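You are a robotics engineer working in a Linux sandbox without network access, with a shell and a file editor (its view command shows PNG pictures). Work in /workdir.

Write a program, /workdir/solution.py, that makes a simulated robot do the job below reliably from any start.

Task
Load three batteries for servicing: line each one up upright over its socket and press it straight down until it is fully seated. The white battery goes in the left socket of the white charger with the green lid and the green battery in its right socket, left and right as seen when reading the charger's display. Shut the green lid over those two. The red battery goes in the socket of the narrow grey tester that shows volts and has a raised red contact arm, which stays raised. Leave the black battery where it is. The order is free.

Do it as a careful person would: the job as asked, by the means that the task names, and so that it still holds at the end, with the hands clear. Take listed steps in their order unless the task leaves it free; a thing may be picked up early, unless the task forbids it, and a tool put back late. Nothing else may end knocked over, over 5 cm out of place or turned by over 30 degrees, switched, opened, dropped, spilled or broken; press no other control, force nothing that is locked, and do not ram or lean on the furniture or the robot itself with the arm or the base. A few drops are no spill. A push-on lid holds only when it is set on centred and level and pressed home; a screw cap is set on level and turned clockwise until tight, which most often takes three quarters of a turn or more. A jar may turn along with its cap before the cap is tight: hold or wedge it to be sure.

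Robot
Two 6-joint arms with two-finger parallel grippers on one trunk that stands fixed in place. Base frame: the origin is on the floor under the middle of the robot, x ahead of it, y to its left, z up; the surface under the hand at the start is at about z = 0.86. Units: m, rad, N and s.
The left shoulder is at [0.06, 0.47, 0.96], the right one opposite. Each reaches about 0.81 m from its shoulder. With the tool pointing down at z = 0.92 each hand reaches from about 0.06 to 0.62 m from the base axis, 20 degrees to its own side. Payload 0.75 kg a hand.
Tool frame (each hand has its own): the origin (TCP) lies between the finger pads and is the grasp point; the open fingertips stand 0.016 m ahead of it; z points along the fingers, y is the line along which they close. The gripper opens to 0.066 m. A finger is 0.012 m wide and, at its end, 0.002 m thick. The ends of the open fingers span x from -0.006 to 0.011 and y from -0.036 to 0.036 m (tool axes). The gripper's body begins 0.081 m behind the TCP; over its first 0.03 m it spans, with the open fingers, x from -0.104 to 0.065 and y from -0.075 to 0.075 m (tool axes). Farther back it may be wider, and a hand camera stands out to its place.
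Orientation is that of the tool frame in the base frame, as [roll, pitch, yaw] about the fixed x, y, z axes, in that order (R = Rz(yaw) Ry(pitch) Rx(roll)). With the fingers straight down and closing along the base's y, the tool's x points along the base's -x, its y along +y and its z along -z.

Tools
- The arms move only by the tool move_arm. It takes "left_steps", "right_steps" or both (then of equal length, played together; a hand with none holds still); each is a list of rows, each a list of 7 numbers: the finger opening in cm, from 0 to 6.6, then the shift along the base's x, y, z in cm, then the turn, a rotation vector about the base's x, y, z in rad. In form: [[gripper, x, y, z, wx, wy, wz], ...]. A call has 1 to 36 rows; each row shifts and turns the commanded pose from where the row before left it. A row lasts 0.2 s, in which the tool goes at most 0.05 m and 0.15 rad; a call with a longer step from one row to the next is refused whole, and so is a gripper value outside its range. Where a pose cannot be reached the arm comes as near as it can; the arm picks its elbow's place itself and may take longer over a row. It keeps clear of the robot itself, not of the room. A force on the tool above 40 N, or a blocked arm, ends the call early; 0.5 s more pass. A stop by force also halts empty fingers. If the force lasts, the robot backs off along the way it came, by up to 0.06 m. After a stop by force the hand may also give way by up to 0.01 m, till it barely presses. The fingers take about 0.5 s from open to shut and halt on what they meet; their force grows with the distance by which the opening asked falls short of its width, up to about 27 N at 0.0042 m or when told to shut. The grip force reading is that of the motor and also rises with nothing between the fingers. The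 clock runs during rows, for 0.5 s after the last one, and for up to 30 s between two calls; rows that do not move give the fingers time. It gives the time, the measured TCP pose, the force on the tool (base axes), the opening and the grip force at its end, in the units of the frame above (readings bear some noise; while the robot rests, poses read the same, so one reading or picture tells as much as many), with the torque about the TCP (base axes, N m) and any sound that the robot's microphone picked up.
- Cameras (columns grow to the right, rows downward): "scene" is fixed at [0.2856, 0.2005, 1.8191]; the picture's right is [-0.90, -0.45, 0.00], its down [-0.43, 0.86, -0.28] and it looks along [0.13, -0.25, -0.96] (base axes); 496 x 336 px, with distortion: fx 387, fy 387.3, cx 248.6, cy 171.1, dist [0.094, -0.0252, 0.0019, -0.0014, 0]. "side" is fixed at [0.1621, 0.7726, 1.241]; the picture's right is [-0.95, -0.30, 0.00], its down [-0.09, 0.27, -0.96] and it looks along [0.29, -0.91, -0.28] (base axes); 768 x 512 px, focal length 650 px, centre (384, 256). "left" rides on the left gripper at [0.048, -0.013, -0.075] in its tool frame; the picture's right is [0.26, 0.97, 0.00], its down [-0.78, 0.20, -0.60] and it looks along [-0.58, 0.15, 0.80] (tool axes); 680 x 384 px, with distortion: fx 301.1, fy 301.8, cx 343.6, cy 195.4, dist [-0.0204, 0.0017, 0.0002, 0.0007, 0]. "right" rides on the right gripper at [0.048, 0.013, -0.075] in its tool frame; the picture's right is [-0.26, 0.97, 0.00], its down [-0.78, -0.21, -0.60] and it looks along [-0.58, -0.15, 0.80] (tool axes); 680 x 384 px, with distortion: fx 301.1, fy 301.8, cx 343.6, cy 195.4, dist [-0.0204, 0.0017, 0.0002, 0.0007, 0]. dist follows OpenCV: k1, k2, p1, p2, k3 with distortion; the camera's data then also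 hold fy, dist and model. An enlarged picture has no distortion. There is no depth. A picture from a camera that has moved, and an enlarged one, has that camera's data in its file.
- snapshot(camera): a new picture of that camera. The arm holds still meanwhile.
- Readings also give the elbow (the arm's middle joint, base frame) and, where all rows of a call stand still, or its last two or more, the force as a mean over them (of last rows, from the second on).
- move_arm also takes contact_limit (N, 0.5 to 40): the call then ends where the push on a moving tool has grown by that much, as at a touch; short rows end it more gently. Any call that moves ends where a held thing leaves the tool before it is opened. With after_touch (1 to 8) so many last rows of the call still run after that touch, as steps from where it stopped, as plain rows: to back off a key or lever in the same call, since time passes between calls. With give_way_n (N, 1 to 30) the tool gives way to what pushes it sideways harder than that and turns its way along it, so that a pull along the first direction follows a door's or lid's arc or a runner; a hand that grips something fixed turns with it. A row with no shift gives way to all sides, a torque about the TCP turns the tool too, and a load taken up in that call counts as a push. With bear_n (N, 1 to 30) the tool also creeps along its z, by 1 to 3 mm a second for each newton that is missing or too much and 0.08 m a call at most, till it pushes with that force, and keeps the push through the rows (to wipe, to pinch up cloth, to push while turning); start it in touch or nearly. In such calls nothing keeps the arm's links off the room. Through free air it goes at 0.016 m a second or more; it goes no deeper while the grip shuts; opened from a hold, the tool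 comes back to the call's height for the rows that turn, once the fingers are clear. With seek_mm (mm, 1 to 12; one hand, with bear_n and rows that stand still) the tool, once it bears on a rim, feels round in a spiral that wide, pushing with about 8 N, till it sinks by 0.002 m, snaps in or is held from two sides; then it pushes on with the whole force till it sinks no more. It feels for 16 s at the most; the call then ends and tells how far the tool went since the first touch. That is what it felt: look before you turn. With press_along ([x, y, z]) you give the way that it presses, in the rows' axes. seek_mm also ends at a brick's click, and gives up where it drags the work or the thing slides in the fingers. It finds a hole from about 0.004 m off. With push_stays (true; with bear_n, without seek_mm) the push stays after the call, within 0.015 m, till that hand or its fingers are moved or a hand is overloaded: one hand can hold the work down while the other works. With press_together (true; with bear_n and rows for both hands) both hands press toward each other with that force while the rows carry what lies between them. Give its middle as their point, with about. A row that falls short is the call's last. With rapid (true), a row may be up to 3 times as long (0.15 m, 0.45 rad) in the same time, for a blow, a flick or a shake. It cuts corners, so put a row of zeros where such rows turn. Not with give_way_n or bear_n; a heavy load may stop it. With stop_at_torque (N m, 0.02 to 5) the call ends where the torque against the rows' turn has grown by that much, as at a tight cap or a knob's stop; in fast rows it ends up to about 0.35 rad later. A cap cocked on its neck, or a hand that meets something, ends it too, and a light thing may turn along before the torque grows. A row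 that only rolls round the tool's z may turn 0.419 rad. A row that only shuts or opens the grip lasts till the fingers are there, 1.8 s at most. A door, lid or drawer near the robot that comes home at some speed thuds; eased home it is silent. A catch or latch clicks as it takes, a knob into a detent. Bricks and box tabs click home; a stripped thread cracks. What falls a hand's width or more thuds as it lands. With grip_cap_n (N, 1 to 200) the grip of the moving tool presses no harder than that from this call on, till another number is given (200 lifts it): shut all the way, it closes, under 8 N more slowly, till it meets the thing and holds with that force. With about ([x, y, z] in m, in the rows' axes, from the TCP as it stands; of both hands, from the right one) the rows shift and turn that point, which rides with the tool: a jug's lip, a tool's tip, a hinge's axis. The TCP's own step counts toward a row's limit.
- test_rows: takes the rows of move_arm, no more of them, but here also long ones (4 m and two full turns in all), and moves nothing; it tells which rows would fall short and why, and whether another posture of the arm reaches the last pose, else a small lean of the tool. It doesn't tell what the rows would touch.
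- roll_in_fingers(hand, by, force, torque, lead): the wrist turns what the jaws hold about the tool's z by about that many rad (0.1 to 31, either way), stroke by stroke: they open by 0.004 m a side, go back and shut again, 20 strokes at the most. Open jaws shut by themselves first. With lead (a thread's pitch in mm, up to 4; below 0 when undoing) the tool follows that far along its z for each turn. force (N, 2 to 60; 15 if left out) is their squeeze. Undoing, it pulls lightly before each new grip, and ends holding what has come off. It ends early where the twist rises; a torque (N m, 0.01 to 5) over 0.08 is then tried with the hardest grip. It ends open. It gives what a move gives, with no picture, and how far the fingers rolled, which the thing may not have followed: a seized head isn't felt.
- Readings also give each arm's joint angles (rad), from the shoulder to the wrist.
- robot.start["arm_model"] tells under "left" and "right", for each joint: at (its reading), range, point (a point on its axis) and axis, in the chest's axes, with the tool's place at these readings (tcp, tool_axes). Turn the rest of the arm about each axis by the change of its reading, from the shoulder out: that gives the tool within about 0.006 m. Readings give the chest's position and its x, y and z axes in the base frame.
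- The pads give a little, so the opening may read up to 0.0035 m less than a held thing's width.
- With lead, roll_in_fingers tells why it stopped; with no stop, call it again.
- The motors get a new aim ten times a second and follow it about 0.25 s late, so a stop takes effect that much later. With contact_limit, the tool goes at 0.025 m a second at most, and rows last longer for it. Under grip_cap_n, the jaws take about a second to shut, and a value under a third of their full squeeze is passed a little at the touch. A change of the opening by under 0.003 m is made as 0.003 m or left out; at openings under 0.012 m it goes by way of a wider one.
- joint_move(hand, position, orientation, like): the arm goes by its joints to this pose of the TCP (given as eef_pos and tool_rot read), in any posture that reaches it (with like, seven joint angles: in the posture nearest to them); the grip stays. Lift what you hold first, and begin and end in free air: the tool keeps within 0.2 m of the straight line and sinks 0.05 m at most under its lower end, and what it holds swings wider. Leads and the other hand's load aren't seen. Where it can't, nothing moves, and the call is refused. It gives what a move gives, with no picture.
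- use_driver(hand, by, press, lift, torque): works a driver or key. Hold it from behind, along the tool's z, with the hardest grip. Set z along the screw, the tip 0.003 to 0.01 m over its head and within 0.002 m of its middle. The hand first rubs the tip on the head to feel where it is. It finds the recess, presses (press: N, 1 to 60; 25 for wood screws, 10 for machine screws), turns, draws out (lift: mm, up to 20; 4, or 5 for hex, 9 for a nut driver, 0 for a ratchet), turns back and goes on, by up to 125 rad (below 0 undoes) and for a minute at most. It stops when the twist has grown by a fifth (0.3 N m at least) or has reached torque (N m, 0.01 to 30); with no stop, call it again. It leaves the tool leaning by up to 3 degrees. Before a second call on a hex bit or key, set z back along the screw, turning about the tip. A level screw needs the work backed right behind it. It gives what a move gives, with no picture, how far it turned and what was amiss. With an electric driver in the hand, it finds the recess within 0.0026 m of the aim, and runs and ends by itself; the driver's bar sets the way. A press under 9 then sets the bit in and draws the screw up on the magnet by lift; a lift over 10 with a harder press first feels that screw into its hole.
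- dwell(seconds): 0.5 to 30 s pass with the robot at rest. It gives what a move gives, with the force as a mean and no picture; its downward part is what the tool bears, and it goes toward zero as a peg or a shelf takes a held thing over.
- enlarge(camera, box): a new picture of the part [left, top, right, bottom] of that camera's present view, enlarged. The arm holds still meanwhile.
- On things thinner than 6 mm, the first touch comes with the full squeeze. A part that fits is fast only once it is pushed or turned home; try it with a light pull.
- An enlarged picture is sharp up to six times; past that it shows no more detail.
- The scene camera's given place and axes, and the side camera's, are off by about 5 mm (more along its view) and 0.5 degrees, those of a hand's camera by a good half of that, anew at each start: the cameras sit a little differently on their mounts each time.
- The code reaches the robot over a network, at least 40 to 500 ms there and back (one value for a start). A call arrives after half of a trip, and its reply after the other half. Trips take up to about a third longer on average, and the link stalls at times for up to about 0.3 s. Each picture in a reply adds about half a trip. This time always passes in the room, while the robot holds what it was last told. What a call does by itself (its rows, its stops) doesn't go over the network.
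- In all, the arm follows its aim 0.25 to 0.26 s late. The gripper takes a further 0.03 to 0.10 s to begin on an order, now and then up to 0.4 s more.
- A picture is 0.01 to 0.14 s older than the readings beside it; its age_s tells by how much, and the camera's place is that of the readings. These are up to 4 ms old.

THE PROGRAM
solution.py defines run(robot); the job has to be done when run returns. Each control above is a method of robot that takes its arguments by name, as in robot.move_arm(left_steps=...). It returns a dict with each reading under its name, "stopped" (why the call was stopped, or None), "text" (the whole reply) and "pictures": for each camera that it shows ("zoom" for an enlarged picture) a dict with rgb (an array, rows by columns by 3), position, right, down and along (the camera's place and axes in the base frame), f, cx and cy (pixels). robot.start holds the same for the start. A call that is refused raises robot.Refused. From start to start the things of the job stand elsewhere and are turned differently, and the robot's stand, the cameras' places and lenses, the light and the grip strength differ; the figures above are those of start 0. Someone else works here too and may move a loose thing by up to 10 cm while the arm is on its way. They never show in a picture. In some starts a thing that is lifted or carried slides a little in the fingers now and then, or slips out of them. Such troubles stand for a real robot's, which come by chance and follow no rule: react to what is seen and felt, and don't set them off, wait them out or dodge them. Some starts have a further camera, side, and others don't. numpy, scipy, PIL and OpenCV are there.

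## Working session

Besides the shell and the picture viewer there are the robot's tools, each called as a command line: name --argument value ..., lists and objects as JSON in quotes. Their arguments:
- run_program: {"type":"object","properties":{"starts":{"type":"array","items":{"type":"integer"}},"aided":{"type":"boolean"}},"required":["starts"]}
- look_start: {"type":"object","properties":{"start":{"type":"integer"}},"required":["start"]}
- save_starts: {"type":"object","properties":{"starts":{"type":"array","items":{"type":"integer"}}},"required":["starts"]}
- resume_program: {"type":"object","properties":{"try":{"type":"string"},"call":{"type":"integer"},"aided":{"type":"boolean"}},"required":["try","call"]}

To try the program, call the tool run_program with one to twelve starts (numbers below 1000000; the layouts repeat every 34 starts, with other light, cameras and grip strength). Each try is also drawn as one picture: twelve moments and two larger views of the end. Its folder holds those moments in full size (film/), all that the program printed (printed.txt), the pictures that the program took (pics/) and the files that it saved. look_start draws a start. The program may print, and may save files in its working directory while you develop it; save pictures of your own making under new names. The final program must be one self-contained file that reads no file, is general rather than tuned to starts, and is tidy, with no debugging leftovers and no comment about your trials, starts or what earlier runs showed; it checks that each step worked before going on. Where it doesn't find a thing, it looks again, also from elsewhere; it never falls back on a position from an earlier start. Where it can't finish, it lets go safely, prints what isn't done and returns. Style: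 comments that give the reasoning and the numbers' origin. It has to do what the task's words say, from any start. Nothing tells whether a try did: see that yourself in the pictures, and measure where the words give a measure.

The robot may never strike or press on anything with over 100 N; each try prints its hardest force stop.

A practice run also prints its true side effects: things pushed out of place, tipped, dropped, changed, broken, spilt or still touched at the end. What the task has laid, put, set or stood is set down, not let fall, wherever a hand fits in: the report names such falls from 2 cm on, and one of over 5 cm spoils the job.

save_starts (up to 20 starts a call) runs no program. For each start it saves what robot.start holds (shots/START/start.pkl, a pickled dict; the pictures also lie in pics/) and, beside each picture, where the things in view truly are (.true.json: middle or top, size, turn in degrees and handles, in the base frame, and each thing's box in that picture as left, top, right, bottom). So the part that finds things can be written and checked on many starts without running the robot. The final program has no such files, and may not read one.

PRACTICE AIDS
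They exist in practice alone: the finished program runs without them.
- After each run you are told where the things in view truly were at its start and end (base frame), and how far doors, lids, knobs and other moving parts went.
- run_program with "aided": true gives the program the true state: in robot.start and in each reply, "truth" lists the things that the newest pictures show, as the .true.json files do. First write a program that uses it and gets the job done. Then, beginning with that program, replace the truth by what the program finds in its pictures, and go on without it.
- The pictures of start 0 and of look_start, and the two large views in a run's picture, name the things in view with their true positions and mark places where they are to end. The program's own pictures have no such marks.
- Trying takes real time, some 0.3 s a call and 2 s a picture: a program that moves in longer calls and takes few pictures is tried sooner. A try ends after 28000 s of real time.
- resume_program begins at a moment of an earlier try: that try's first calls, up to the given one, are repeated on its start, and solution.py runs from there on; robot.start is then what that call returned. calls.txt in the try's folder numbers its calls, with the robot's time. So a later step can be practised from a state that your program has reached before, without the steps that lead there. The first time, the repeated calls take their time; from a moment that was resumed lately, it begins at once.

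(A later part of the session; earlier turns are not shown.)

```bash
cd /workdir; sed -n 520,1060p solution.py
```

```text
def straight(a, b, step):
    """Poses on the straight way from a (left out) to b, at most `step` metres and 3 * step radians apart."""
    swing = turn_of(b.R @ a.R.T)
    count = max(1, int(np.ceil(max(np.linalg.norm(b.p - a.p), np.linalg.norm(swing) / 3) / step)))
    return [Pose(a.p + s * (b.p - a.p), turn(s * swing) @ a.R) for s in np.arange(1, count + 1) / count]


class Hand:
    """One arm. Its joints lie up to 4 degrees off their readings, so every pose here is the read one
    corrected by the joints' `offsets` and by `shift`, which the hand's camera keeps up to date."""

    def __init__(self, robot, readings, name):
        self.robot, self.readings, self.name = robot, readings, name
        side = 1 if name == "left" else -1
        self.shoulder = np.array([0.06, 0.47 * side, 0.96])
        along, right = unit([-0.577, 0.1528 * side, 0.8022]), unit([0.256 * side, 0.9667, 0])
        self.mount = Pose([0.048, -0.013 * side, -0.075], np.c_[right, np.cross(along, right), along])
        # Parked, the hand hangs over the robot's own base, where it hides none of the bench.
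        self.parking = Pose([0.11, 0.2 * side, 1.12], tool_axes(-1.3 * side, 0))
        self.offsets, self.shift = np.zeros(6), np.zeros(3)
        self.mount_found = self.calibrated = False
        self.opening = self.read("finger_gap")
        self.held, self.colour = None, None  # the battery between the fingers: its pose in the tool's frame

    def read(self, key):
        return np.array(self.readings[f"{self.name}_{key}"], float)

    def wrist(self, pose):
        """The way from the shoulder to the wrist, for a pose of the tool."""
        return pose.p - WRIST_TO_TCP * pose.R[:, 2] - self.shoulder

    def levers(self, reading):
        """How far the tool shifts and turns for a radian at each of the six joints."""
        wrist = self.wrist(reading)
        axes = forearm_axes(wrist)
        across, along, tool = axes[:, 1], axes[:, 2], reading.R[:, 2]
        turns = np.array([UP, across, across, along, unit(np.cross(along, tool)), tool])
        pivots = self.shoulder + np.array([0 * UP, 0 * UP, wrist - FOREARM * along, wrist, wrist, wrist])
        return np.hstack([np.cross(turns, reading.p - pivots), turns]).T

    def error(self, reading):
        return self.levers(reading) @ self.offsets + [*self.shift, 0, 0, 0]

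    def reading(self):
        return Pose(self.read("eef_pos"), Rotation.from_euler("xyz", self.read("tool_rot")).as_matrix())

    def as_read(self, pose):
        """What the readings will be when the tool has this pose."""
        return pose.nudged(-self.error(pose), pose.p)

    def as_true(self, reading):
        return reading.nudged(self.error(reading), reading.p)

    def pose(self):
        return self.as_true(self.reading())

    def camera(self):
        return self.pose() @ self.mount

    def correct(self, camera):
        """Take the camera's pose as a picture has shown it. The turn is put down to the joints, and the
        shift to the scene camera, by which all places were found."""
        now, true = self.pose(), camera @ self.mount.inv()
        self.offsets = self.offsets + np.linalg.lstsq(self.levers(self.reading()),
                                                      [0, 0, 0, *turn_of(true.R @ now.R.T)], rcond=0.01)[0]
        self.shift = self.shift + true.p - self.pose().p

    def bearing(self, point):
        return np.arctan2(*(point - self.shoulder)[1::-1])

    def heading(self, pose):
        """Which way the tool faces, counted to within half a turn of the way from the shoulder."""
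        bearing = self.bearing(pose.p)
        x, y, _ = about_z(-bearing) @ pose.R[:, 1]
        return bearing + np.arctan2(-x, y)

    def posture(self, pose):
        """For a pose of the tool: the way from shoulder to wrist, and the wrist's roll, bend and twist."""
        reading = self.as_read(pose)
        wrist = self.wrist(reading)
        M = forearm_axes(wrist).T @ reading.R
        return np.array([*wrist, np.arctan2(M[1, 2], M[0, 2]), np.arccos(np.clip(M[2, 2], -1, 1)),
                         np.arctan2(M[2, 1], -M[2, 0])])

    def swing(self, a, b, step):
        """Like `straight`, for long ways. Here it is the wrist that goes straight, while its joints turn
        evenly, so that the whole way is within reach if its ends are."""
        def poses(count):
            for *wrist, roll, bend, twist in np.linspace(self.posture(a), self.posture(b), count + 1):
                R = forearm_axes(np.array(wrist)) @ about_z(roll) @ about_y(bend) @ about_z(twist)
                yield self.as_true(Pose(self.shoulder + wrist + WRIST_TO_TCP * R[:, 2], R))

        coarse = list(poses(10))
        longest = max(len(straight(*pair, step / 10)) for pair in zip(coarse, coarse[1:]))
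        return [*list(poses(longest))[1:-1], b]

    def raised(self, pose, height):
        """The pose lifted to this height over the bench, and drawn in as far as the arm's reach demands."""
        pose = pose.shifted(max(0, BENCH + height - pose.p[2]) * UP)
        wrist = self.wrist(self.as_read(pose))
        room = np.sqrt(max(0.58 ** 2 - wrist[2] ** 2, 0.01))
        return pose.shifted(wrist * [1, 1, 0] * min(0, room / np.hypot(*wrist[:2]) - 1))

    def strain(self, poses):
        """A cost that grows as the worst of these poses nears the arm's limits: 0.606 m of reach, a
        straight wrist (where the forearm would whirl), and the ends of the wrist's joints."""
        *wrist, roll, bend, twist = np.array([self.posture(pose) for pose in poses]).T
        span = np.linalg.norm(wrist, axis=0)
        nearness = [(span - 0.57) / 0.015, (0.24 - span) / 0.03, (0.45 - bend) / 0.15, (bend - 1.9) / 0.15,
                    (np.abs(roll) - 1.3) / 0.6, (np.abs(twist) - 1.6) / 0.65]
        worst = np.max(nearness, axis=1).clip(0)
        return np.inf if worst.max() > 1.9 else np.sum(worst ** 2)

    def follow(self, poses, still=1):
        """Play rows through these poses, counted from where the hand is; False if it fell short."""
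        poses = [self.as_read(pose) for pose in (self.pose(), *poses)]
        grip = float(np.clip(100 * self.opening, 0, 6.6))
        rows = [[grip, *(100 * (b.p - a.p)).tolist(), *turn_of(b.R @ a.R.T).tolist()]
                for a, b in zip(poses, poses[1:])] + [[grip, 0, 0, 0, 0, 0, 0]] * still
        for first in range(0, len(rows), 36):
            reply = self.robot.move_arm(**{f"{self.name}_steps": rows[first:first + 36]})
            self.readings.update(reply)
            if self.held and self.read("finger_gap") < CELL_RADIUS:
                self.held, self.colour = None, None
                raise Setback(f"the battery has slipped out of the {self.name} hand")
            if reply["stopped"]:
                raise Setback(f"the {self.name} arm was stopped: {reply['stopped']}")
            if any("out of reach" in key for key in reply):
                return False
        return True

    def glide(self, *targets, step=0.01):
        poses = [self.pose(), *targets]
        return self.follow([pose for a, b in zip(poses, poses[1:]) for pose in straight(a, b, step)])

    def settle(self, target, near, step=0.008, tries=6):
        """Go until the readings are within `near` of the target. Friction leaves the joints short of
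        their aim, so what is missing is asked for again."""
        shortfalls = 0
        for left in range(tries, -1, -1):
            now = self.pose()
            if np.all(np.abs(target.p - now.p) <= near) and np.linalg.norm(turn_of(target.R @ now.R.T)) < 0.03:
                return True
            if not left or shortfalls == 2:
                return False
            shortfalls += not self.glide(target, step=step)

    def creep(self, start, target, step=0.006):
        """Follow a line closely and slowly. When the shoulder reverses it sticks for about 25 mm of the
        way, so that the tool would dip by as much in a single move toward the robot."""
        for pose in straight(start, target, step):
            self.glide(pose, step=0.0015)
            self.settle(pose, 0.0035, step=0.002, tries=4)

    def set_fingers(self, opening):
        self.opening = opening
        self.follow([], still=4)

    def look(self):
        return take(self.robot, self.name)

    def fingers(self):
        return placed(finger_shapes(self.read("finger_gap")), self.mount.inv())

    def load(self):
        return placed(battery_shapes(self.colour), self.mount.inv() @ self.held) if self.held else []

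    def find_mount(self, view):
        """The camera sits some 3 mm off its given place, and more along its view; the open fingers show how."""
        fit = track(view, finger_shapes(self.read("finger_gap")), [self.mount.inv()], grid(mm(12, 12, 24), 0.0012),
                    [0.004] * 3 + [0.005] * 3, pivot=self.mount.p)
        if fit.share < 0.6:
            raise Setback(f"the {self.name} camera does not make out its fingers")
        self.mount, self.mount_found = fit.pose.inv(), True


def take(robot, camera, box=None):
    reply = robot.snapshot(camera=camera) if box is None else robot.enlarge(camera=camera, box=[int(n) for n in box])
    return View(reply["pictures"][camera if box is None else "zoom"])


# ----------------------------------------------------------------------------------------------
# Finding things in a picture. `camera` is the camera's pose and `scenery` the shapes of other
# things that are known, both in the base frame.
# ----------------------------------------------------------------------------------------------
FIXED = 1e-4  # the spread of what a fit may not change
MIDDLE = np.array([0.0, 0.0, CELL_LENGTH / 2])  # of a battery, in its own frame


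def find_device(view, camera, shapes, last):
    """Fit a device where it was last seen or, failing that, anywhere in reach with its display more or
    less toward the robot."""
    eye = camera.inv()

    def fit_at(pose):
        fit = refine(view, shapes, pose, pose, (0.01, 0.01, FIXED, FIXED, FIXED, 0.2), reaches=(4, 3, 2, 2))
        return fit._replace(pose=camera @ fit.pose)

    fits = [fit_at(eye @ last)] if last else []
    if not fits or fits[0].share < 0.7:
        guesses = [eye @ Pose([0.5, 0, BENCH] + spot, about_z(yaw))
                   for spot in grid((0.16, 0.32, 0), 0.16) for yaw in np.radians(np.arange(-50, 51, 10))]
        fits += map(fit_at, sweep(view, shapes, guesses, grid((0.08, 0.08, 0), 0.005) @ eye.R.T)[:5])
    return max(fits, key=lambda fit: fit.share * fit.count, default=Fit(None, 0.0, 0))


def find_lid(view, charger):
    """The angle of the lid of a charger at this pose (camera frame). The hinge holds nothing, so the lid is
    open, shut, or propped at 32 degrees on a battery that stands on the rim of its socket."""
    def share(angle):
        return refine(view, lid_shapes(angle), charger, charger, [FIXED] * 6, reaches=(2,),
                      others=placed(charger_shapes(), charger)).share

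    return max((LID_OPEN, 0.0, np.radians(32)), key=share)


def probes(middles, axis):
    """For batteries along `axis` with these middles (camera frame): points on the sleeve, on the top, and
    just outside the outline."""
    sight = unit(middles)
    side = unit(np.cross(axis, sight))
    front, rise = np.cross(axis, side), np.cross(sight, side)
    facing = -sight @ axis
    sleeve = [middles + (h - MIDDLE[2]) * axis + CELL_RADIUS * (np.cos(a) * front + np.sin(a) * side)
              for h in mm(4, 13, 22, 31) for a in (-0.95, -0.45, 0, 0.45, 0.95)]
    ring = np.arange(8) * np.pi / 4
    top = [middles + (0.0477 - MIDDLE[2]) * axis + 0.0045 * (np.cos(a) * front + np.sin(a) * side) for a in ring]
    margin = 0.0035
    length = (MIDDLE[2] * np.sqrt(1 - facing ** 2) + CELL_RADIUS * np.abs(facing) + margin)[:, None]
    around = [middles + u * length * rise + v * (CELL_RADIUS + margin) * side
              for u, v in [(-1, 0), (1, 0), *itertools.product((-0.8, -0.3, 0.3, 0.8), (-1, 1))]]
    return np.array(sleeve), np.array(top), np.array(around)


def likeness(view, middles, axis, covered):
    """How far the colours round each of these middles are those of a battery along `axis` (camera frame):
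    a sleeve of one colour, a steel top, and bench all round except where `covered` by a known thing.
    Gives that (0 to 1), and for each colour how many pixels of the sleeve speak for it."""
    sleeve, top, around = probes(middles, axis)
    facing = -unit(middles) @ axis
    slant = np.sqrt(1 - facing ** 2)
    own = np.array([(view.at(view.labels, sleeve) == k).mean(0) for k in range(len(COLOURS))]).T
    # Half of a coloured sleeve may be white print, and a quarter of the white one black print.
    votes = (own * [1, 3, 3, 1.7]) ** 2
    votes *= own.sum(1, keepdims=True) / (votes.sum(1, keepdims=True) + 1e-9)
    steel = (view.at(view.labels, top) == COLOURS.index("white")).mean(0)
    near = view.at(view.labels, around)
    free = ((near == BARE) | view.at(covered, around) & (near != votes.argmax(1))).mean(0)
    sleeve_area, top_area = 0.036 * 2 * CELL_RADIUS * slant, np.pi * CELL_RADIUS ** 2 * facing.clip(0)
    # The top counts double: it is always lit, while a white sleeve in the shade looks like the bench.
    score = (sleeve_area * own.sum(1) + 2 * top_area * steel) / (sleeve_area + 2 * top_area) * free ** 2
    whole = view.shows(view.pixels(np.vstack([sleeve, top])), 0).all(0)
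    # Blur and the error of the fit spoil 3 pixels at either end of the sleeve: from straight above, all of it.
    scale = view.f[0] / np.linalg.norm(middles, axis=1)
    return score * whole, votes * ((0.036 * slant * scale - 6).clip(0) * 2 * CELL_RADIUS * scale)[:, None]


def capped(view, pose):
    """How surely a lying battery has its cap at the end where this pose (camera frame) has it (0 to 1).
    The cap is grey, and darker than a white sleeve."""
    side = unit(np.cross(pose.R[:, 2], pose.p))
    front = np.cross(pose.R[:, 2], side)
    ring = CELL_RADIUS * np.array([np.cos(a) * front + np.sin(a) * side for a in np.linspace(-0.9, 0.9, 9)])
    foot, cap = (pose(np.outer(heights, UP))[:, None] + ring for heights in mm((2, 4, 6, 8), (39, 41, 43, 45)))
    grey = [np.mean(view.at(view.labels, end) == COLOURS.index("white")) for end in (foot, cap)]
    light = [np.median(view.at(view.rgb, end)) for end in (foot, cap)]
    return grey[1] if grey[0] < grey[1] - 0.3 or light[0] > light[1] else 0.0


class Cell:
    """What looks like a battery at rest: its pose, how much it looks like one (0 to 1), for each colour
    how many pixels of its sleeve have shown it, and the height of what it rests on."""

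    def __init__(self, pose, quality, votes, ground=BENCH):
        self.pose, self.quality, self.votes, self.ground = pose, quality, votes, ground
        self.doubts = 0  # how often a hand has failed to see or to reach it there

    def belief(self, colour):
        """Seen from straight above a battery shows no sleeve, and may then be of any colour."""
< truncated lines 282-297 >
...z(a) @ about_y(np.pi / 2) for a in np.linspace(0, 2 * np.pi, count, endpoint=False)]


def find_cells(view, camera, spots, scenery, fallen):
    """The batteries that stand at any of these spots of the bench, or lie there if any may have `fallen`."""
    eye = camera.inv()
    others = placed(scenery, eye)
    covered = view.cover(others)
    spots = spots[view.shows(view.pixels(eye(spots + CELL_RADIUS * UP)), -50)]
    spots = spots[gaps(scenery, spots + CELL_RADIUS * UP) > CELL_RADIUS / 2]
    seeds = []
    for R in [np.eye(3)] + lying_attitudes(16 * fallen):
        stands = R[2, 2] > 0.5
        middles = eye(spots + (MIDDLE[2] if stands else CELL_RADIUS) * UP)
        middles = middles[stands | (view.at(view.labels, middles) != BARE)]
        scores, _ = likeness(view, middles, eye.R @ R[:, 2], covered)
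        middles, scores = middles[scores > 0.3], scores[scores > 0.3]
        seen = cast(others, np.zeros(3), unit(middles))[0] > np.linalg.norm(middles, axis=1)
        seeds += [(score, Pose(middle - eye.R @ R @ MIDDLE, eye.R @ R), stands)
                  for score, middle in zip(scores[seen], middles[seen])]

    tried, found = [], []
    for _, pose, stands in sorted(seeds, key=lambda seed: -seed[0]):
        if any(overlap(pose, other) and pose.R[:, 2] @ other.R[:, 2] > 0.5 for other in tried):
            continue
        tried.append(pose)
        colour = COLOURS[likeness(view, pose(MIDDLE)[None], pose.R[:, 2], covered)[1].argmax()]
        # It may shift along the bench and turn about the vertical; the camera's height is less sure.
        if stands:
            fits = [refine(view, battery_shapes(sleeve), pose, pose, (0.01, 0.01, 0.004, 0.01, 0.01, FIXED), others,
                           (5, 3, 2, 2), MIDDLE) for sleeve in COLOURS]
            fit = max(fits, key=lambda fit: fit.share)
        elif colour != "black":
            fit = track(view, battery_shapes(colour, lying=True), [pose], grid((0, 0.002, 0.016), 0.001) @ pose.R.T,
                        (0.004, 0.01, 0.02, 0.3, 0.01, FIXED), others, MIDDLE)
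        else:
            continue  # that one is never handled, and a bend of cord looks much like it
        score, votes = likeness(view, fit.pose(MIDDLE)[None], fit.pose.R[:, 2], covered)
        score *= 1 if stands else np.sqrt(capped(view, fit.pose))
        # A device's corner looks a little like a battery, but one that would stand partly inside the device.
        if fit.share > 0.35 and fit.share * score[0] > 0.25 and gaps(others, fit.pose(0.012 * UP)) > 0.005:
            found.append((fit.share * score[0], fit.pose, votes[0]))
    return [Cell(camera @ pose, quality, votes) for quality, pose, votes in found
            if not any(overlap(pose, other) for better, other, _ in found if better > quality)]


def changes(view, place, old_view, old_place):
    """How surely each pixel differs from an earlier picture of the same device (0 to 1). The device's top
    is brought to coincide; a pixel of misfit is let pass, and 25 levels are well above the grain."""
    corners = mm((50, 50, 0), (50, -50, 0), (-50, -50, 0), (-50, 50, 0)) + FLOOR * UP
    then, now = (np.float32(v.pixels(v.given.inv()(p(corners)))) for v, p in ((old_view, old_place), (view, place)))
    old = cv2.warpPerspective(old_view.rgb, cv2.getPerspectiveTransform(then, now), view.rgb.shape[1::-1],
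                              borderMode=cv2.BORDER_REPLICATE)
    old, new, slack = cv2.GaussianBlur(old, (0, 0), 1), cv2.GaussianBlur(view.rgb, (0, 0), 1), np.ones((3, 3))
    return (np.maximum(new - cv2.dilate(old, slack), cv2.erode(old, slack) - new).max(2) / 25).clip(0, 1)


def find_stray(view, place, shapes, changed):
    """The battery, if any, that has fallen onto the flat top of a device. Colours tell little there, against
    a white case and a green display, so its outline is sought wherever the picture has `changed`."""
    device = view.given.inv() @ place
    spots = grid((0.07, 0.07, 0), 0.001) + FLOOR * UP
    spots = spots[(gaps(shapes, spots - 0.0005 * UP) < 0) & (gaps(shapes, spots + CELL_RADIUS * UP) > 0.005)]
    near_change, found = cv2.dilate(changed, np.ones((9, 9))) > 0.8, []

    def votes(pose):
        return likeness(view, pose(MIDDLE)[None], pose.R[:, 2], near_change)[1][0]

    for stands, attitudes in ((True, [np.eye(3)]), (False, lying_attitudes(48))):
        seeds = []
        for R in (device.R @ attitude for attitude in attitudes):
            middles = device(spots + (MIDDLE[2] if stands else CELL_RADIUS) * UP)
            middles = middles[view.at(near_change, middles)]
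            # Its shadow changes more of the picture than it does itself, and over the display half is enough.
            middles = middles[view.at(changed, np.vstack(probes(middles, R[:, 2])[:2])).mean(0) > 0.5]
            if len(middles):
                rod = Rod(CELL_RADIUS, mm(0.4, 47.5), None, pose=Pose(middles[0] - R @ MIDDLE, R))
                edges = Edges(view, [rod], spacing=3)
                scores = edges.agreement(view, 1.0, view.pixels(edges.points + (middles - middles[0])[:, None])).sum(1)
                best = np.argsort(-scores)[:8 if stands else 1]
                seeds += [(scores[k], Pose(middles[k] - R @ MIDDLE, R)) for k in best]
        sigma = (0.004, 0.004, FIXED, FIXED, FIXED, FIXED) if stands else (FIXED, 0.004, 0.01, 0.2, FIXED, FIXED)
        for _, pose in sorted(seeds, key=lambda seed: -seed[0])[:8]:
            fit = refine(view, battery_shapes(COLOURS[votes(pose).argmax()], shaded=True), pose, pose, sigma,
                         placed(shapes, device), (3, 2, 2), MIDDLE)
            found.append(fit._replace(share=fit.share * (1 if stands else np.sqrt(capped(view, fit.pose)))))
    best = max(found, key=lambda fit: fit.share * np.sqrt(fit.count), default=Fit(None, 0.0, 0))
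    return [Cell(view.given @ best.pose, best.share, votes(best.pose), BENCH + FLOOR)] if best.share > 0.5 else []


# ----------------------------------------------------------------------------------------------
# What is on the bench. Places are as the scene camera gives them: all off by the same few
# millimetres, which each hand takes up when its own camera sights a thing.
# ----------------------------------------------------------------------------------------------
SPOTS = [0.5, 0, BENCH] + grid((0.27, 0.62, 0), 0.0025)  # the part of the bench that a hand can reach
# The known things, points on all things, and the height under which no part of a hand may go.
Obstacles = collections.namedtuple("Obstacles", "shapes points ground")


class Bench:
    def __init__(self, robot):
        self.robot = robot
        self.places = {"charger": None, "tester": None}
        self.lid = LID_OPEN
        self.cells = []  # the batteries that rest on the bench, or have fallen onto a device
        self.seated, self.carried = set(), set()  # the colours of the others
        self.tops = {}  # for each device and stage of the job, its first picture and its place then
        self.upset = False  # whether anything has gone wrong, so that a battery may have fallen
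        self.clutter = self.free = np.zeros((0, 3))  # points in other things, and on the bare bench

    def socket(self, colour):
        """The middle of the floor of the socket that is meant for this battery."""
        device, floor = SOCKETS[colour]
        return self.places[device](floor)

    def shapes(self, device):
        """A device and the batteries seated in it, in its own frame."""
        shapes = charger_shapes() + lid_shapes(self.lid) if device == "charger" else tester_shapes()
        for colour in self.seated:
            if SOCKETS[colour][0] == device:
                shapes += placed(battery_shapes(colour), Pose(SOCKETS[colour][1]))
        return shapes

    def scenery(self, but=None):
        return [shape for device, place in self.places.items() if device != but
                for shape in placed(self.shapes(device), place)]

    def loose(self, but=None):
        return [shape for colour, cell in self.named().items() if cell is not but
                for shape in placed(battery_shapes(colour), cell.pose)]

    def obstacles(self, but=None):
        """All that a hand must keep clear of, but for one battery or device."""
        things = [placed(self.shapes(device), place) for device, place in self.places.items() if device != but]
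        things += [placed(battery_shapes("black"), cell.pose) for cell in self.cells if cell is not but]
        points = np.vstack([self.clutter, *(skin(shapes, 0.005) for shapes in things)])
        # The fingertips may come down to what that battery rests on, so whatever is no higher is left out.
        ground = but.ground if but in self.cells else BENCH
        return Obstacles([shape for shapes in things for shape in shapes
                          if shape.pose(shape.hull)[:, 2].max() > ground + 0.002],
                         cKDTree(points[points[:, 2] > ground + 0.003]), ground)

    def vacant(self, colour):
        """Spots with 5 cm of bare bench all round, those in front of this battery's socket first."""
        spots = self.free[self.obstacles().points.query(self.free)[0] > 0.05]
        return spots[np.argsort(np.linalg.norm(spots - self.socket(colour) + [0.18, 0, 0], axis=1))[:450:15]]

    def named(self):
        """The loose batteries by colour. There is one of each, so the likeliest pairing is taken."""
        colours = [colour for colour in COLOURS if colour not in self.seated | self.carried]
        beliefs = np.array([[cell.belief(colour) for cell in self.cells] for colour in colours])
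        return {colours[i]: self.cells[j] for i, j in zip(*linear_sum_assignment(-np.log(beliefs)))}

    def believed(self, colour):
        cell = self.named().get(colour)
        return cell.belief(colour) if cell else 0.0

    def add(self, cells, earlier=()):
        """Take in batteries just found. What was learnt `earlier` of one in the same place still holds.
        Votes are not summed, since the same view only repeats its own errors."""
        for cell in cells:
            for twin in [*self.cells, *earlier]:
                if np.linalg.norm(twin.middle() - cell.middle()) < 2 * CELL_RADIUS:
                    cell.votes, cell.doubts = np.maximum(cell.votes, twin.votes), twin.doubts
                    if twin in self.cells:
                        self.cells.remove(twin)
                    break
            self.cells.append(cell)

    def survey(self):
        """Look the bench over with the scene camera."""
        view, strays = take(self.robot, "scene"), []
        for device in self.places:
            self.locate(view, device)
            zoom = self.enlarge(view, view.pixels(view.given.inv()(self.places[device](RIM * UP))))
            if device == "tester" or self.lid == LID_OPEN:
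                self.check_sockets(zoom, device)
            strays += self.check_top(zoom, device)
        self.count_cells(view, strays)
        self.map_clutter(view)

    def locate(self, view, device):
        fit = find_device(view, view.given, self.shapes(device), self.places[device])
        if device == "charger" and fit.pose:
            lid = find_lid(view, view.given.inv() @ fit.pose)
            if lid != self.lid:
                self.lid = lid
                fit = find_device(view, view.given, self.shapes(device), fit.pose)
        if fit.share < 0.4:
            raise Setback(f"the {device} is not to be seen")
        self.places[device] = fit.pose

    def enlarge(self, view, pixel):
        """The part of the scene camera's view round this pixel, enlarged fourfold."""
        width = view.size // 4
        corner = np.clip(pixel - width / 2, 0, view.size - width)
        return take(self.robot, "scene", [*corner, *(corner + width)])

    def check_sockets(self, zoom, device):
        """A socket is black inside and out. The cap of a battery in it shows over twice as bright."""
        place, light = zoom.given.inv() @ self.places[device], zoom.rgb.max(2)
        for colour, (owner, floor) in SOCKETS.items():
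            if owner == device:
                socket = zoom.cover([socket_shape(colour).placed(place)])
                battery = placed(battery_shapes(colour), place @ Pose(floor))
                cap, rim = socket & zoom.cover(battery[2:]), socket & ~zoom.cover(battery)
                filled = light[cap].mean() > 1.6 * np.median(light[rim])
                self.seated = self.seated | {colour} if filled else self.seated - {colour}

    def check_top(self, zoom, device):
        """The battery, if any, that has fallen onto this device. The text of the displays changes as the
        job goes on, so the picture is compared with the first one of the same stage."""
        place, eye = self.places[device], zoom.given.inv()
        first = self.tops.setdefault((device, self.lid, *sorted(self.seated)), (zoom, place))
        if not self.upset or first[0] is zoom:
            return []
        strays = find_stray(zoom, place, self.shapes(device), changes(zoom, place, *first))
        # One that stands on the bench close beside the device looks much the same, but then fits well as such.
        rivals = find_cells(zoom, zoom.given, SPOTS, self.scenery(), True) if strays else []
        return [cell for cell in strays if not any(
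            rival.quality > cell.quality / 2 and overlap(eye @ rival.pose, eye @ cell.pose) for rival in rivals)]

    def count_cells(self, view, strays):
        """In the whole picture a battery is a speck of six pixels, so parts of it are enlarged fourfold:
        first where batteries were and where specks are, then the rest, until all are found."""
        earlier, self.cells = self.cells, []
        self.add(strays, earlier)
        scenery = self.scenery() + [shape for cell in strays for shape in placed(battery_shapes("black"), cell.pose)]
        eye, width = view.given.inv(), view.size // 4
        bare = (view.labels == BARE).astype(np.float32)
        specks = (1 - bare) * (cv2.blur(bare, (21, 21)) > 0.8) * ~view.cover(placed(scenery, eye))
        spots = SPOTS[view.shows(view.pixels(eye(SPOTS)), 10)]
        worth = view.at(cv2.blur(bare, (31, 31)) + 300 * specks, eye(spots))
        for cell in earlier:
            worth[np.linalg.norm(spots - cell.middle(), axis=1) < 0.03] += 100
        for _ in range(10):
            unknown = [colour for colour in COLOURS if colour not in self.seated | self.carried
                       and self.believed(colour) < 0.2]
            heat = np.zeros(bare.shape, np.float32)
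            np.add.at(heat, tuple(view.pixels(eye(spots)).astype(int).T[::-1]), worth)
            heat = cv2.boxFilter(heat, -1, tuple(int(n) for n in width - 30), normalize=False,
                                 borderType=cv2.BORDER_CONSTANT)
            if not unknown or heat.max() < 200:
                break
            middle = np.unravel_index(cv2.GaussianBlur(heat, (0, 0), 5).argmax(), heat.shape)
```

```bash
cd /workdir; sed -n 1060,1330p solution.py
```

```text
            middle = np.unravel_index(cv2.GaussianBlur(heat, (0, 0), 5).argmax(), heat.shape)
            zoom = self.enlarge(view, np.array(middle[::-1]))
            self.add(find_cells(zoom, zoom.given, SPOTS, scenery, self.upset), earlier)
            worth[zoom.shows(zoom.pixels(zoom.given.inv()(spots)), 35)] = 0

    def map_clutter(self, view):
        """One picture tells no heights. So whatever isn't bench or a known thing counts as high as the
        picture allows: up to 0.15 m, or 0.035 m if it is under 3.5 cm wide (cords, pens)."""
        eye, tone = view.given.inv(), cv2.blur(view.tones, (3, 3))
        wood = np.all(np.abs(tone[..., 1:]) < 0.12 * tone[..., :1], axis=2) & (tone[..., 0] > 0.6)
        _, parts, stats, _ = cv2.connectedComponentsWithStats(opened(wood, 7).astype(np.uint8))
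        rows, columns = np.nonzero((parts > 0) & (stats[parts, cv2.CC_STAT_AREA] > 0.01 * wood.size))
        top = np.zeros(wood.shape, np.uint8)
        if len(rows):
            cv2.fillConvexPoly(top, cv2.convexHull(np.c_[columns, rows].astype(np.int32)), 1)
        known = view.cover(placed(self.scenery() + self.loose(), eye))
        known = cv2.dilate(known.astype(np.uint8), np.ones((7, 7))) > 0
        other = opened((view.labels != BARE) & ~known, 2)
        area = [0.55, 0, BENCH] + grid((0.4, 0.75, 0), 0.01)
        shown = view.shows(view.pixels(eye(area)))
        feet = area[shown & (view.at(cv2.erode(top, np.ones((17, 17))), eye(area)) > 0)]
        heights = np.arange(0.005, 0.15, 0.01)
        points, unseen = (part + np.outer(heights, UP)[:, None] for part in (feet, area[~shown]))
        wide = opened(other, int(0.035 * view.f[0] / (view.given.p[2] - BENCH)))
        solid = np.where(heights[:, None] < 0.04, view.at(other, eye(points)), view.at(wide, eye(points)))
        found = points[np.logical_and.accumulate(solid)]
        # A thing may go on beyond the picture's edge. So it is taken to, along the bench (distances in x
        # and z count a hundredfold) and as far as a hand is long.
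        away, _ = cKDTree(found * [100, 1, 100]).query(unseen * [100, 1, 100], distance_upper_bound=WRIST_TO_TCP)
        self.clutter = np.vstack([found, unseen[np.isfinite(away)]])
        # A battery is put down only where it will show, 40 pixels (10 cm) inside the picture.
        bare = opened(wood, 25) & (cv2.erode(top, np.ones((35, 35))) > 0)
        self.free = feet[view.at(bare, eye(feet)) & view.shows(view.pixels(eye(feet)), 40)]


def opened(mask, width):
    """The mask without what is narrower than so many pixels."""
    disc = cv2.getStructuringElement(cv2.MORPH_ELLIPSE, (width, width))
    return cv2.morphologyEx(mask.astype(np.uint8), cv2.MORPH_OPEN, disc) > 0


# ----------------------------------------------------------------------------------------------
# Planning. The charger is too far off for an upright hand, so a battery is gripped with the tool
# leaning, and keeps that lean until it is in its socket. It is round, so the heading is free at
# either end. `place` is a battery's pose on the bench or in a socket, with the hand on its -x side,
# and `held` its pose in the tool's frame. Costs only rank the choices: about 1 is a mild drawback,
# 10 and more a detour or a tight squeeze.
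# ----------------------------------------------------------------------------------------------
PAD = mm(2, 0, 8)  # the middle of the pads, in the tool's frame
TIP = mm(2, 0, 15)  # as far in as a lying battery gets before the fingertips meet the bench
GRIP_HEIGHT = 0.043  # over the foot: the fingertips then stay 8 mm over the rim of the socket
MOST_LEAN = np.radians(57)  # beyond this the camera loses sight of the socket
ROOMY, TIGHT, WIDEST = 0.036, 0.024, 0.066  # openings that leave 11, 5 and (endwise) 8 mm a side
HAND_POINTS = skin(finger_shapes(ROOMY) + wrist_shapes(), 0.014)
WRIST_CORNERS = np.vstack([shape.corners for shape in wrist_shapes()])
Grip = collections.namedtuple("Grip", "held opening width", defaults=(ROOMY, 2 * CELL_RADIUS))


@functools.cache
def finger_points(gap):
    """Points along the edges and across the faces of both fingers' wedges and roots."""
    return np.vstack([spaced(a, b, 0.005) for shape in finger_shapes(gap) if not isinstance(shape, Rod)
                      for a, b in itertools.combinations(shape.corners, 2)])


def grip_at(lean, pinch=PAD, spin=0.0, height=GRIP_HEIGHT):
    """`held` for a tool that leans so far from the battery's axis, and is spun so far about its own."""
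    R = tool_axes(0, lean) @ about_z(spin)
    return Pose(height * UP - R @ pinch, R).inv()


def lean_of(held):
    return np.arctan2(-held.R[0, 2], -held.R[2, 2])


def lying_grips():
    """The grips for a lying battery, each with a cost for the detours that it takes. The best goes straight
    into the socket, the next stand it on the bench, and the rest only lay it somewhere better."""
    for lean, spin, height, opening in itertools.product(np.radians(np.arange(45, 136, 10)), (0, np.pi),
                                                         (GRIP_HEIGHT, 0.025, 0.007), (ROOMY, TIGHT)):
        detour = 12 if lean > MOST_LEAN or height < 0.02 else 5 if spin or height < GRIP_HEIGHT else 0
        yield detour + 3 * (opening == TIGHT), Grip(grip_at(lean, TIP, spin, height), opening)
    # Close beside something there is no room for a finger, so it is taken by its ends.
    for roll, spin in itertools.product(np.radians(np.arange(-40, 41, 10)), (-np.pi / 2, np.pi / 2)):
        yield 15, Grip(grip_at(np.pi / 2, TIP, spin, MIDDLE[2]) @ Pose(R=about_z(roll)), WIDEST, CELL_LENGTH)


def to_battery(place, held):
    """The tool's stations on its way to grip a battery. From each the camera, which rides behind the
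    fingers and looks ahead, has all of the battery in view."""
    return [place @ held.inv() @ Pose(offset) for offset in mm((20, 0, -80), (7, 0, -28), (0, 0, 0))]


def to_socket(place, held):
    """The tool's stations on its way to a socket: the foot passes 8 mm over the rim, then goes straight down."""
    return [place @ Pose(offset) @ held.inv() for offset in mm((-60, 0, 40), (-25, 0, 34), (0, 0, 30), (0, 0, 0))]


def crowding(obstacles, poses, margin=0.025, points=HAND_POINTS):
    """A cost that grows as the hand comes within `margin` of anything, in the worst of these poses."""
    distances, _ = obstacles.points.query([pose(points) for pose in poses], distance_upper_bound=margin)
    nearness = (1 - distances / margin).clip(0)
    return 2 * np.max(np.sum(nearness ** 2, axis=1)) + 8 * nearness.max() ** 3


def effort(hand, obstacles, place, grip, stations=to_battery):
    """The cost of a way in; infinite if the arm doesn't reach or the hand would touch something."""
    poses = stations(place, grip.held)
    cost, heading = hand.strain(poses), hand.heading(poses[-1])
    # The fingers need room on their way in, and to shut: their roots pass over what stands behind the grip.
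    fingers = np.vstack([poses[-2](finger_points(grip.opening)), poses[-1](finger_points(grip.opening)),
                         poses[-1](finger_points(grip.width))])
    # The wrist keeps 12 mm off the bench; with the tool no flatter than 65 degrees the forearm stays high.
    lowest = min(poses[-1](WRIST_CORNERS)[:, 2].min() - 0.012, fingers[:, 2].min() + 0.003)
    if not np.isfinite(cost) or lowest < obstacles.ground or -poses[-1].R[2, 2] < np.cos(np.radians(65)):
        return np.inf
    room = gaps(obstacles.shapes, fingers).min()
    if room < 0.002:
        return np.inf
    # The hand would rather face away from its shoulder and from the robot, and have a free sight.
    points = np.vstack([HAND_POINTS, np.linspace(hand.mount.p, grip.held(0.02 * UP), 12)[:8]])
    return (cost + 0.3 * (heading - hand.bearing(place.p)) ** 2 + 0.1 * heading ** 2
            + crowding(obstacles, poses, points=points) + 3000 * max(0, 0.006 - room))


def cheapest(options):
    """Of tuples that begin with a cost."""
    return min(options, key=lambda option: option[0], default=(np.inf, None))


def best_upright(hand, obstacles, foot, grip, stations=to_battery):
    """The cost and place of the best way for this hand to face a battery that stands at `foot`."""
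    places = [Pose(foot, about_z(hand.bearing(foot) + off)) for off in np.radians(np.arange(-100, 101, 10))]
    return cheapest((effort(hand, obstacles, place, grip, stations), place) for place in places)


def plan_pick(bench, hands, colour, cell):
    """The hand, place and grip with which to pick this battery up. A grip that won't do for the socket
    comes last: the battery then has to be put down and gripped anew."""
    obstacles, options = bench.obstacles(but=cell), []
    for hand in hands:
        if cell.stands():
            for lean in np.radians(np.arange(15, 56, 5)):
                put, _ = best_upright(hand, obstacles, bench.socket(colour), Grip(grip_at(lean)), to_socket)
                get, place = best_upright(hand, obstacles, cell.pose.p, Grip(grip_at(lean)))
                # The more the tool leans, the less the camera sees of the socket.
                view = 4 * lean ** 2 + 60 * max(0, lean - np.pi / 4)
                options.append((get + view + (put if np.isfinite(put) else 60), hand, place, Grip(grip_at(lean))))
        else:
            options += [(detour + effort(hand, obstacles, cell.pose, grip), hand, cell.pose, grip)
                        for detour, grip in lying_grips()]
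    cost, *plan = cheapest(options)
    if not np.isfinite(cost):
        cell.doubts += 1  # it may be something else, so that looking on will find the real one
        raise Setback(f"no hand reaches the {colour} battery")
    return plan


def plan_rest(bench, hand):
    """A free place on the bench for the held battery. It is stood up if the grip allows; else it is laid
    so that it can be gripped for standing it up."""
    obstacles, spots, grip = bench.obstacles(), bench.vacant(hand.colour), Grip(hand.held)
    cost, place = cheapest(best_upright(hand, obstacles, spot, grip) for spot in spots)
    if cost > 20:
        raising = Grip(grip_at(np.radians(55), TIP))
        # Of a lying battery's turns about its own axis, the one that has the tool over it.
        roll = about_z(np.arctan2(-hand.held.R[2, 1], hand.held.R[2, 0]))
        places = [Pose(spot + CELL_RADIUS * UP, about_z(a) @ about_y(np.pi / 2)) @ Pose(-MIDDLE)
                  for spot in spots for a in np.radians(np.arange(0, 360, 15))]
        laid = [(effort(hand, obstacles, p @ Pose(R=roll), grip) + effort(hand, obstacles, p, raising) + 10,
                 p @ Pose(R=roll)) for p in places]
        cost, place = cheapest([(cost, place), *laid])
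    if not np.isfinite(cost):
        raise Setback(f"there is no free spot for the {hand.colour} battery")
    return place


def route(hand, obstacles, target):
    """The poses over the hand and over its target between which it crosses: no higher than it takes to
    pass everything with room to spare."""
    points = np.vstack([HAND_POINTS, hand.held(np.outer(mm(0, 24, 48), UP))]) if hand.held else HAND_POINTS
    options = []
    for height in np.arange(0.11, 0.28, 0.02):
        corners = [hand.raised(pose, height) for pose in (hand.pose(), target)]
        across = hand.swing(*corners, 0.03)
        lowest = min(pose(points)[:, 2].min() for pose in across) - BENCH
        # 55 mm clears a standing battery, even one that no camera has seen.
        cost = crowding(obstacles, across, 0.045, points) + 10 * height + 300 * max(0, 0.055 - lowest)
        options.append((cost, corners))
    return cheapest(options)[1]


# The lid is so light that it slams as soon as it is tipped past the vertical. So the open hand takes
# its side edge between the fingers, askew: the rear finger tips it, and the front one bears it down.
# The way of the front fingertip, from the hinge in the charger's axes, for a hand coming from the right:
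LID_WAY = mm((-8, 9, 36),  # 12 mm before the open lid; the rear fingertip is 10 mm in behind its edge
             (-30, 13, 36),  # the lid tips over and leans on the front finger
             (-54, 4, 36),
             (-65, -10, 22),  # the rear finger is out of the lid's way again
             (-73, -10, 6),  # from here on 18 mm under the tab's edge, which would wedge on a finger
             (-77, -10, -7),  # that did not follow its arc
             (-79, -10, -19))


def lid_poses(charger, heading, lean):
    """The tool's poses for shutting the lid: a place to look from, the way of the lid, and the way out."""
    side, R = np.sign(heading), tool_axes(heading, lean)
    tips = HINGE + LID_WAY * [1, side, 1]
    back = about_z(heading) @ [-1, 0, 0]
    tips = [tips[0] + 0.07 * back + 0.02 * UP, tips[0] + 0.035 * back, *tips, tips[-1] + 0.02 * back]
    return [charger @ Pose(tip - R @ mm(2, 34 * side, 20), R) for tip in tips]


def plan_lid(bench, hands):
    obstacles, options = bench.obstacles(but="charger"), []
    for hand, heading, lean in itertools.product(hands, np.radians([-48, -42, -36, 36, 42, 48]),
                                                 np.radians(np.arange(40, 66, 5))):
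        poses = lid_poses(bench.places["charger"], heading, lean)
        options.append((hand.strain(poses) + crowding(obstacles, poses) + 30 * (abs(heading) - np.radians(42)) ** 2
                        + 10 * (lean - np.radians(50)) ** 2, hand, poses))
    cost, *plan = cheapest(options)
    if not np.isfinite(cost):
        raise Setback("no hand reaches the lid")
    return plan


# ----------------------------------------------------------------------------------------------
# The job
# ----------------------------------------------------------------------------------------------
class Job:
    def __init__(self, robot):
        readings = dict(robot.start)
        self.hands = [Hand(robot, readings, name) for name in ("left", "right")]
        self.robot, self.bench = robot, Bench(robot)
        self.tries, self.finished = collections.Counter(), False

    # Seeing from a hand ---------------------------------------------------------------------------

    def sight(self, hand, view, device, spread, angle):
        """Correct the hand's pose by a device in its picture, if that shows within about `spread` metres
        and `angle` radians of where it should."""
        bench, eye = self.bench, hand.camera().inv()
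        expected, pivot = eye @ bench.places[device], bench.places[device].inv()(hand.pose().p)
        others = placed(bench.scenery(but=device) + bench.loose(), eye) + hand.fingers() + hand.load()
        # A hand that is turned off its reading sees everything shifted, and rolled about the line of sight.
        guesses = [expected.nudged(np.r_[0, 0, 0, unit(expected.p) * roll], expected.p)
                   for roll in angle * np.array([0, -1, 1, -2, 2])]
        radius = 2 * (spread + angle * np.linalg.norm(expected.p))
        shifts = grid((radius, radius, 2 * spread), radius / 12)
        fit = track(view, bench.shapes(device), guesses, shifts, [spread] * 3 + [angle] * 3, others, pivot)
        if fit.share < 0.45 or fit.count < 25:
            raise Setback(f"the {device} is not where it was")
        hand.correct(bench.places[device] @ fit.pose.inv())

    def view_from_above(self, hand, spot):
        """A picture from 0.21 m up that has the spot between the open fingers."""
        heading = 0.6 * hand.bearing(spot)
        poses = [Pose(spot + about_z(heading) @ [-back, 0, 0.21], tool_axes(heading, lean))
                 for back, lean in ((0.135, 0.26), (0.17, 0.4), (0.21, 0.55))]
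        self.travel(hand, next((pose for pose in poses if hand.strain([pose]) < 1), poses[-1]))
        return hand.look()

    def calibrate(self, hand, device):
        """Find the camera's place on the hand, and by how much the hand's readings are off."""
        if not hand.calibrated:
            view = self.view_from_above(hand, self.bench.places[device].p)
            if not hand.mount_found:
                hand.find_mount(view)
            self.sight(hand, view, device, 0.008, 0.05)
            hand.calibrated = True
```

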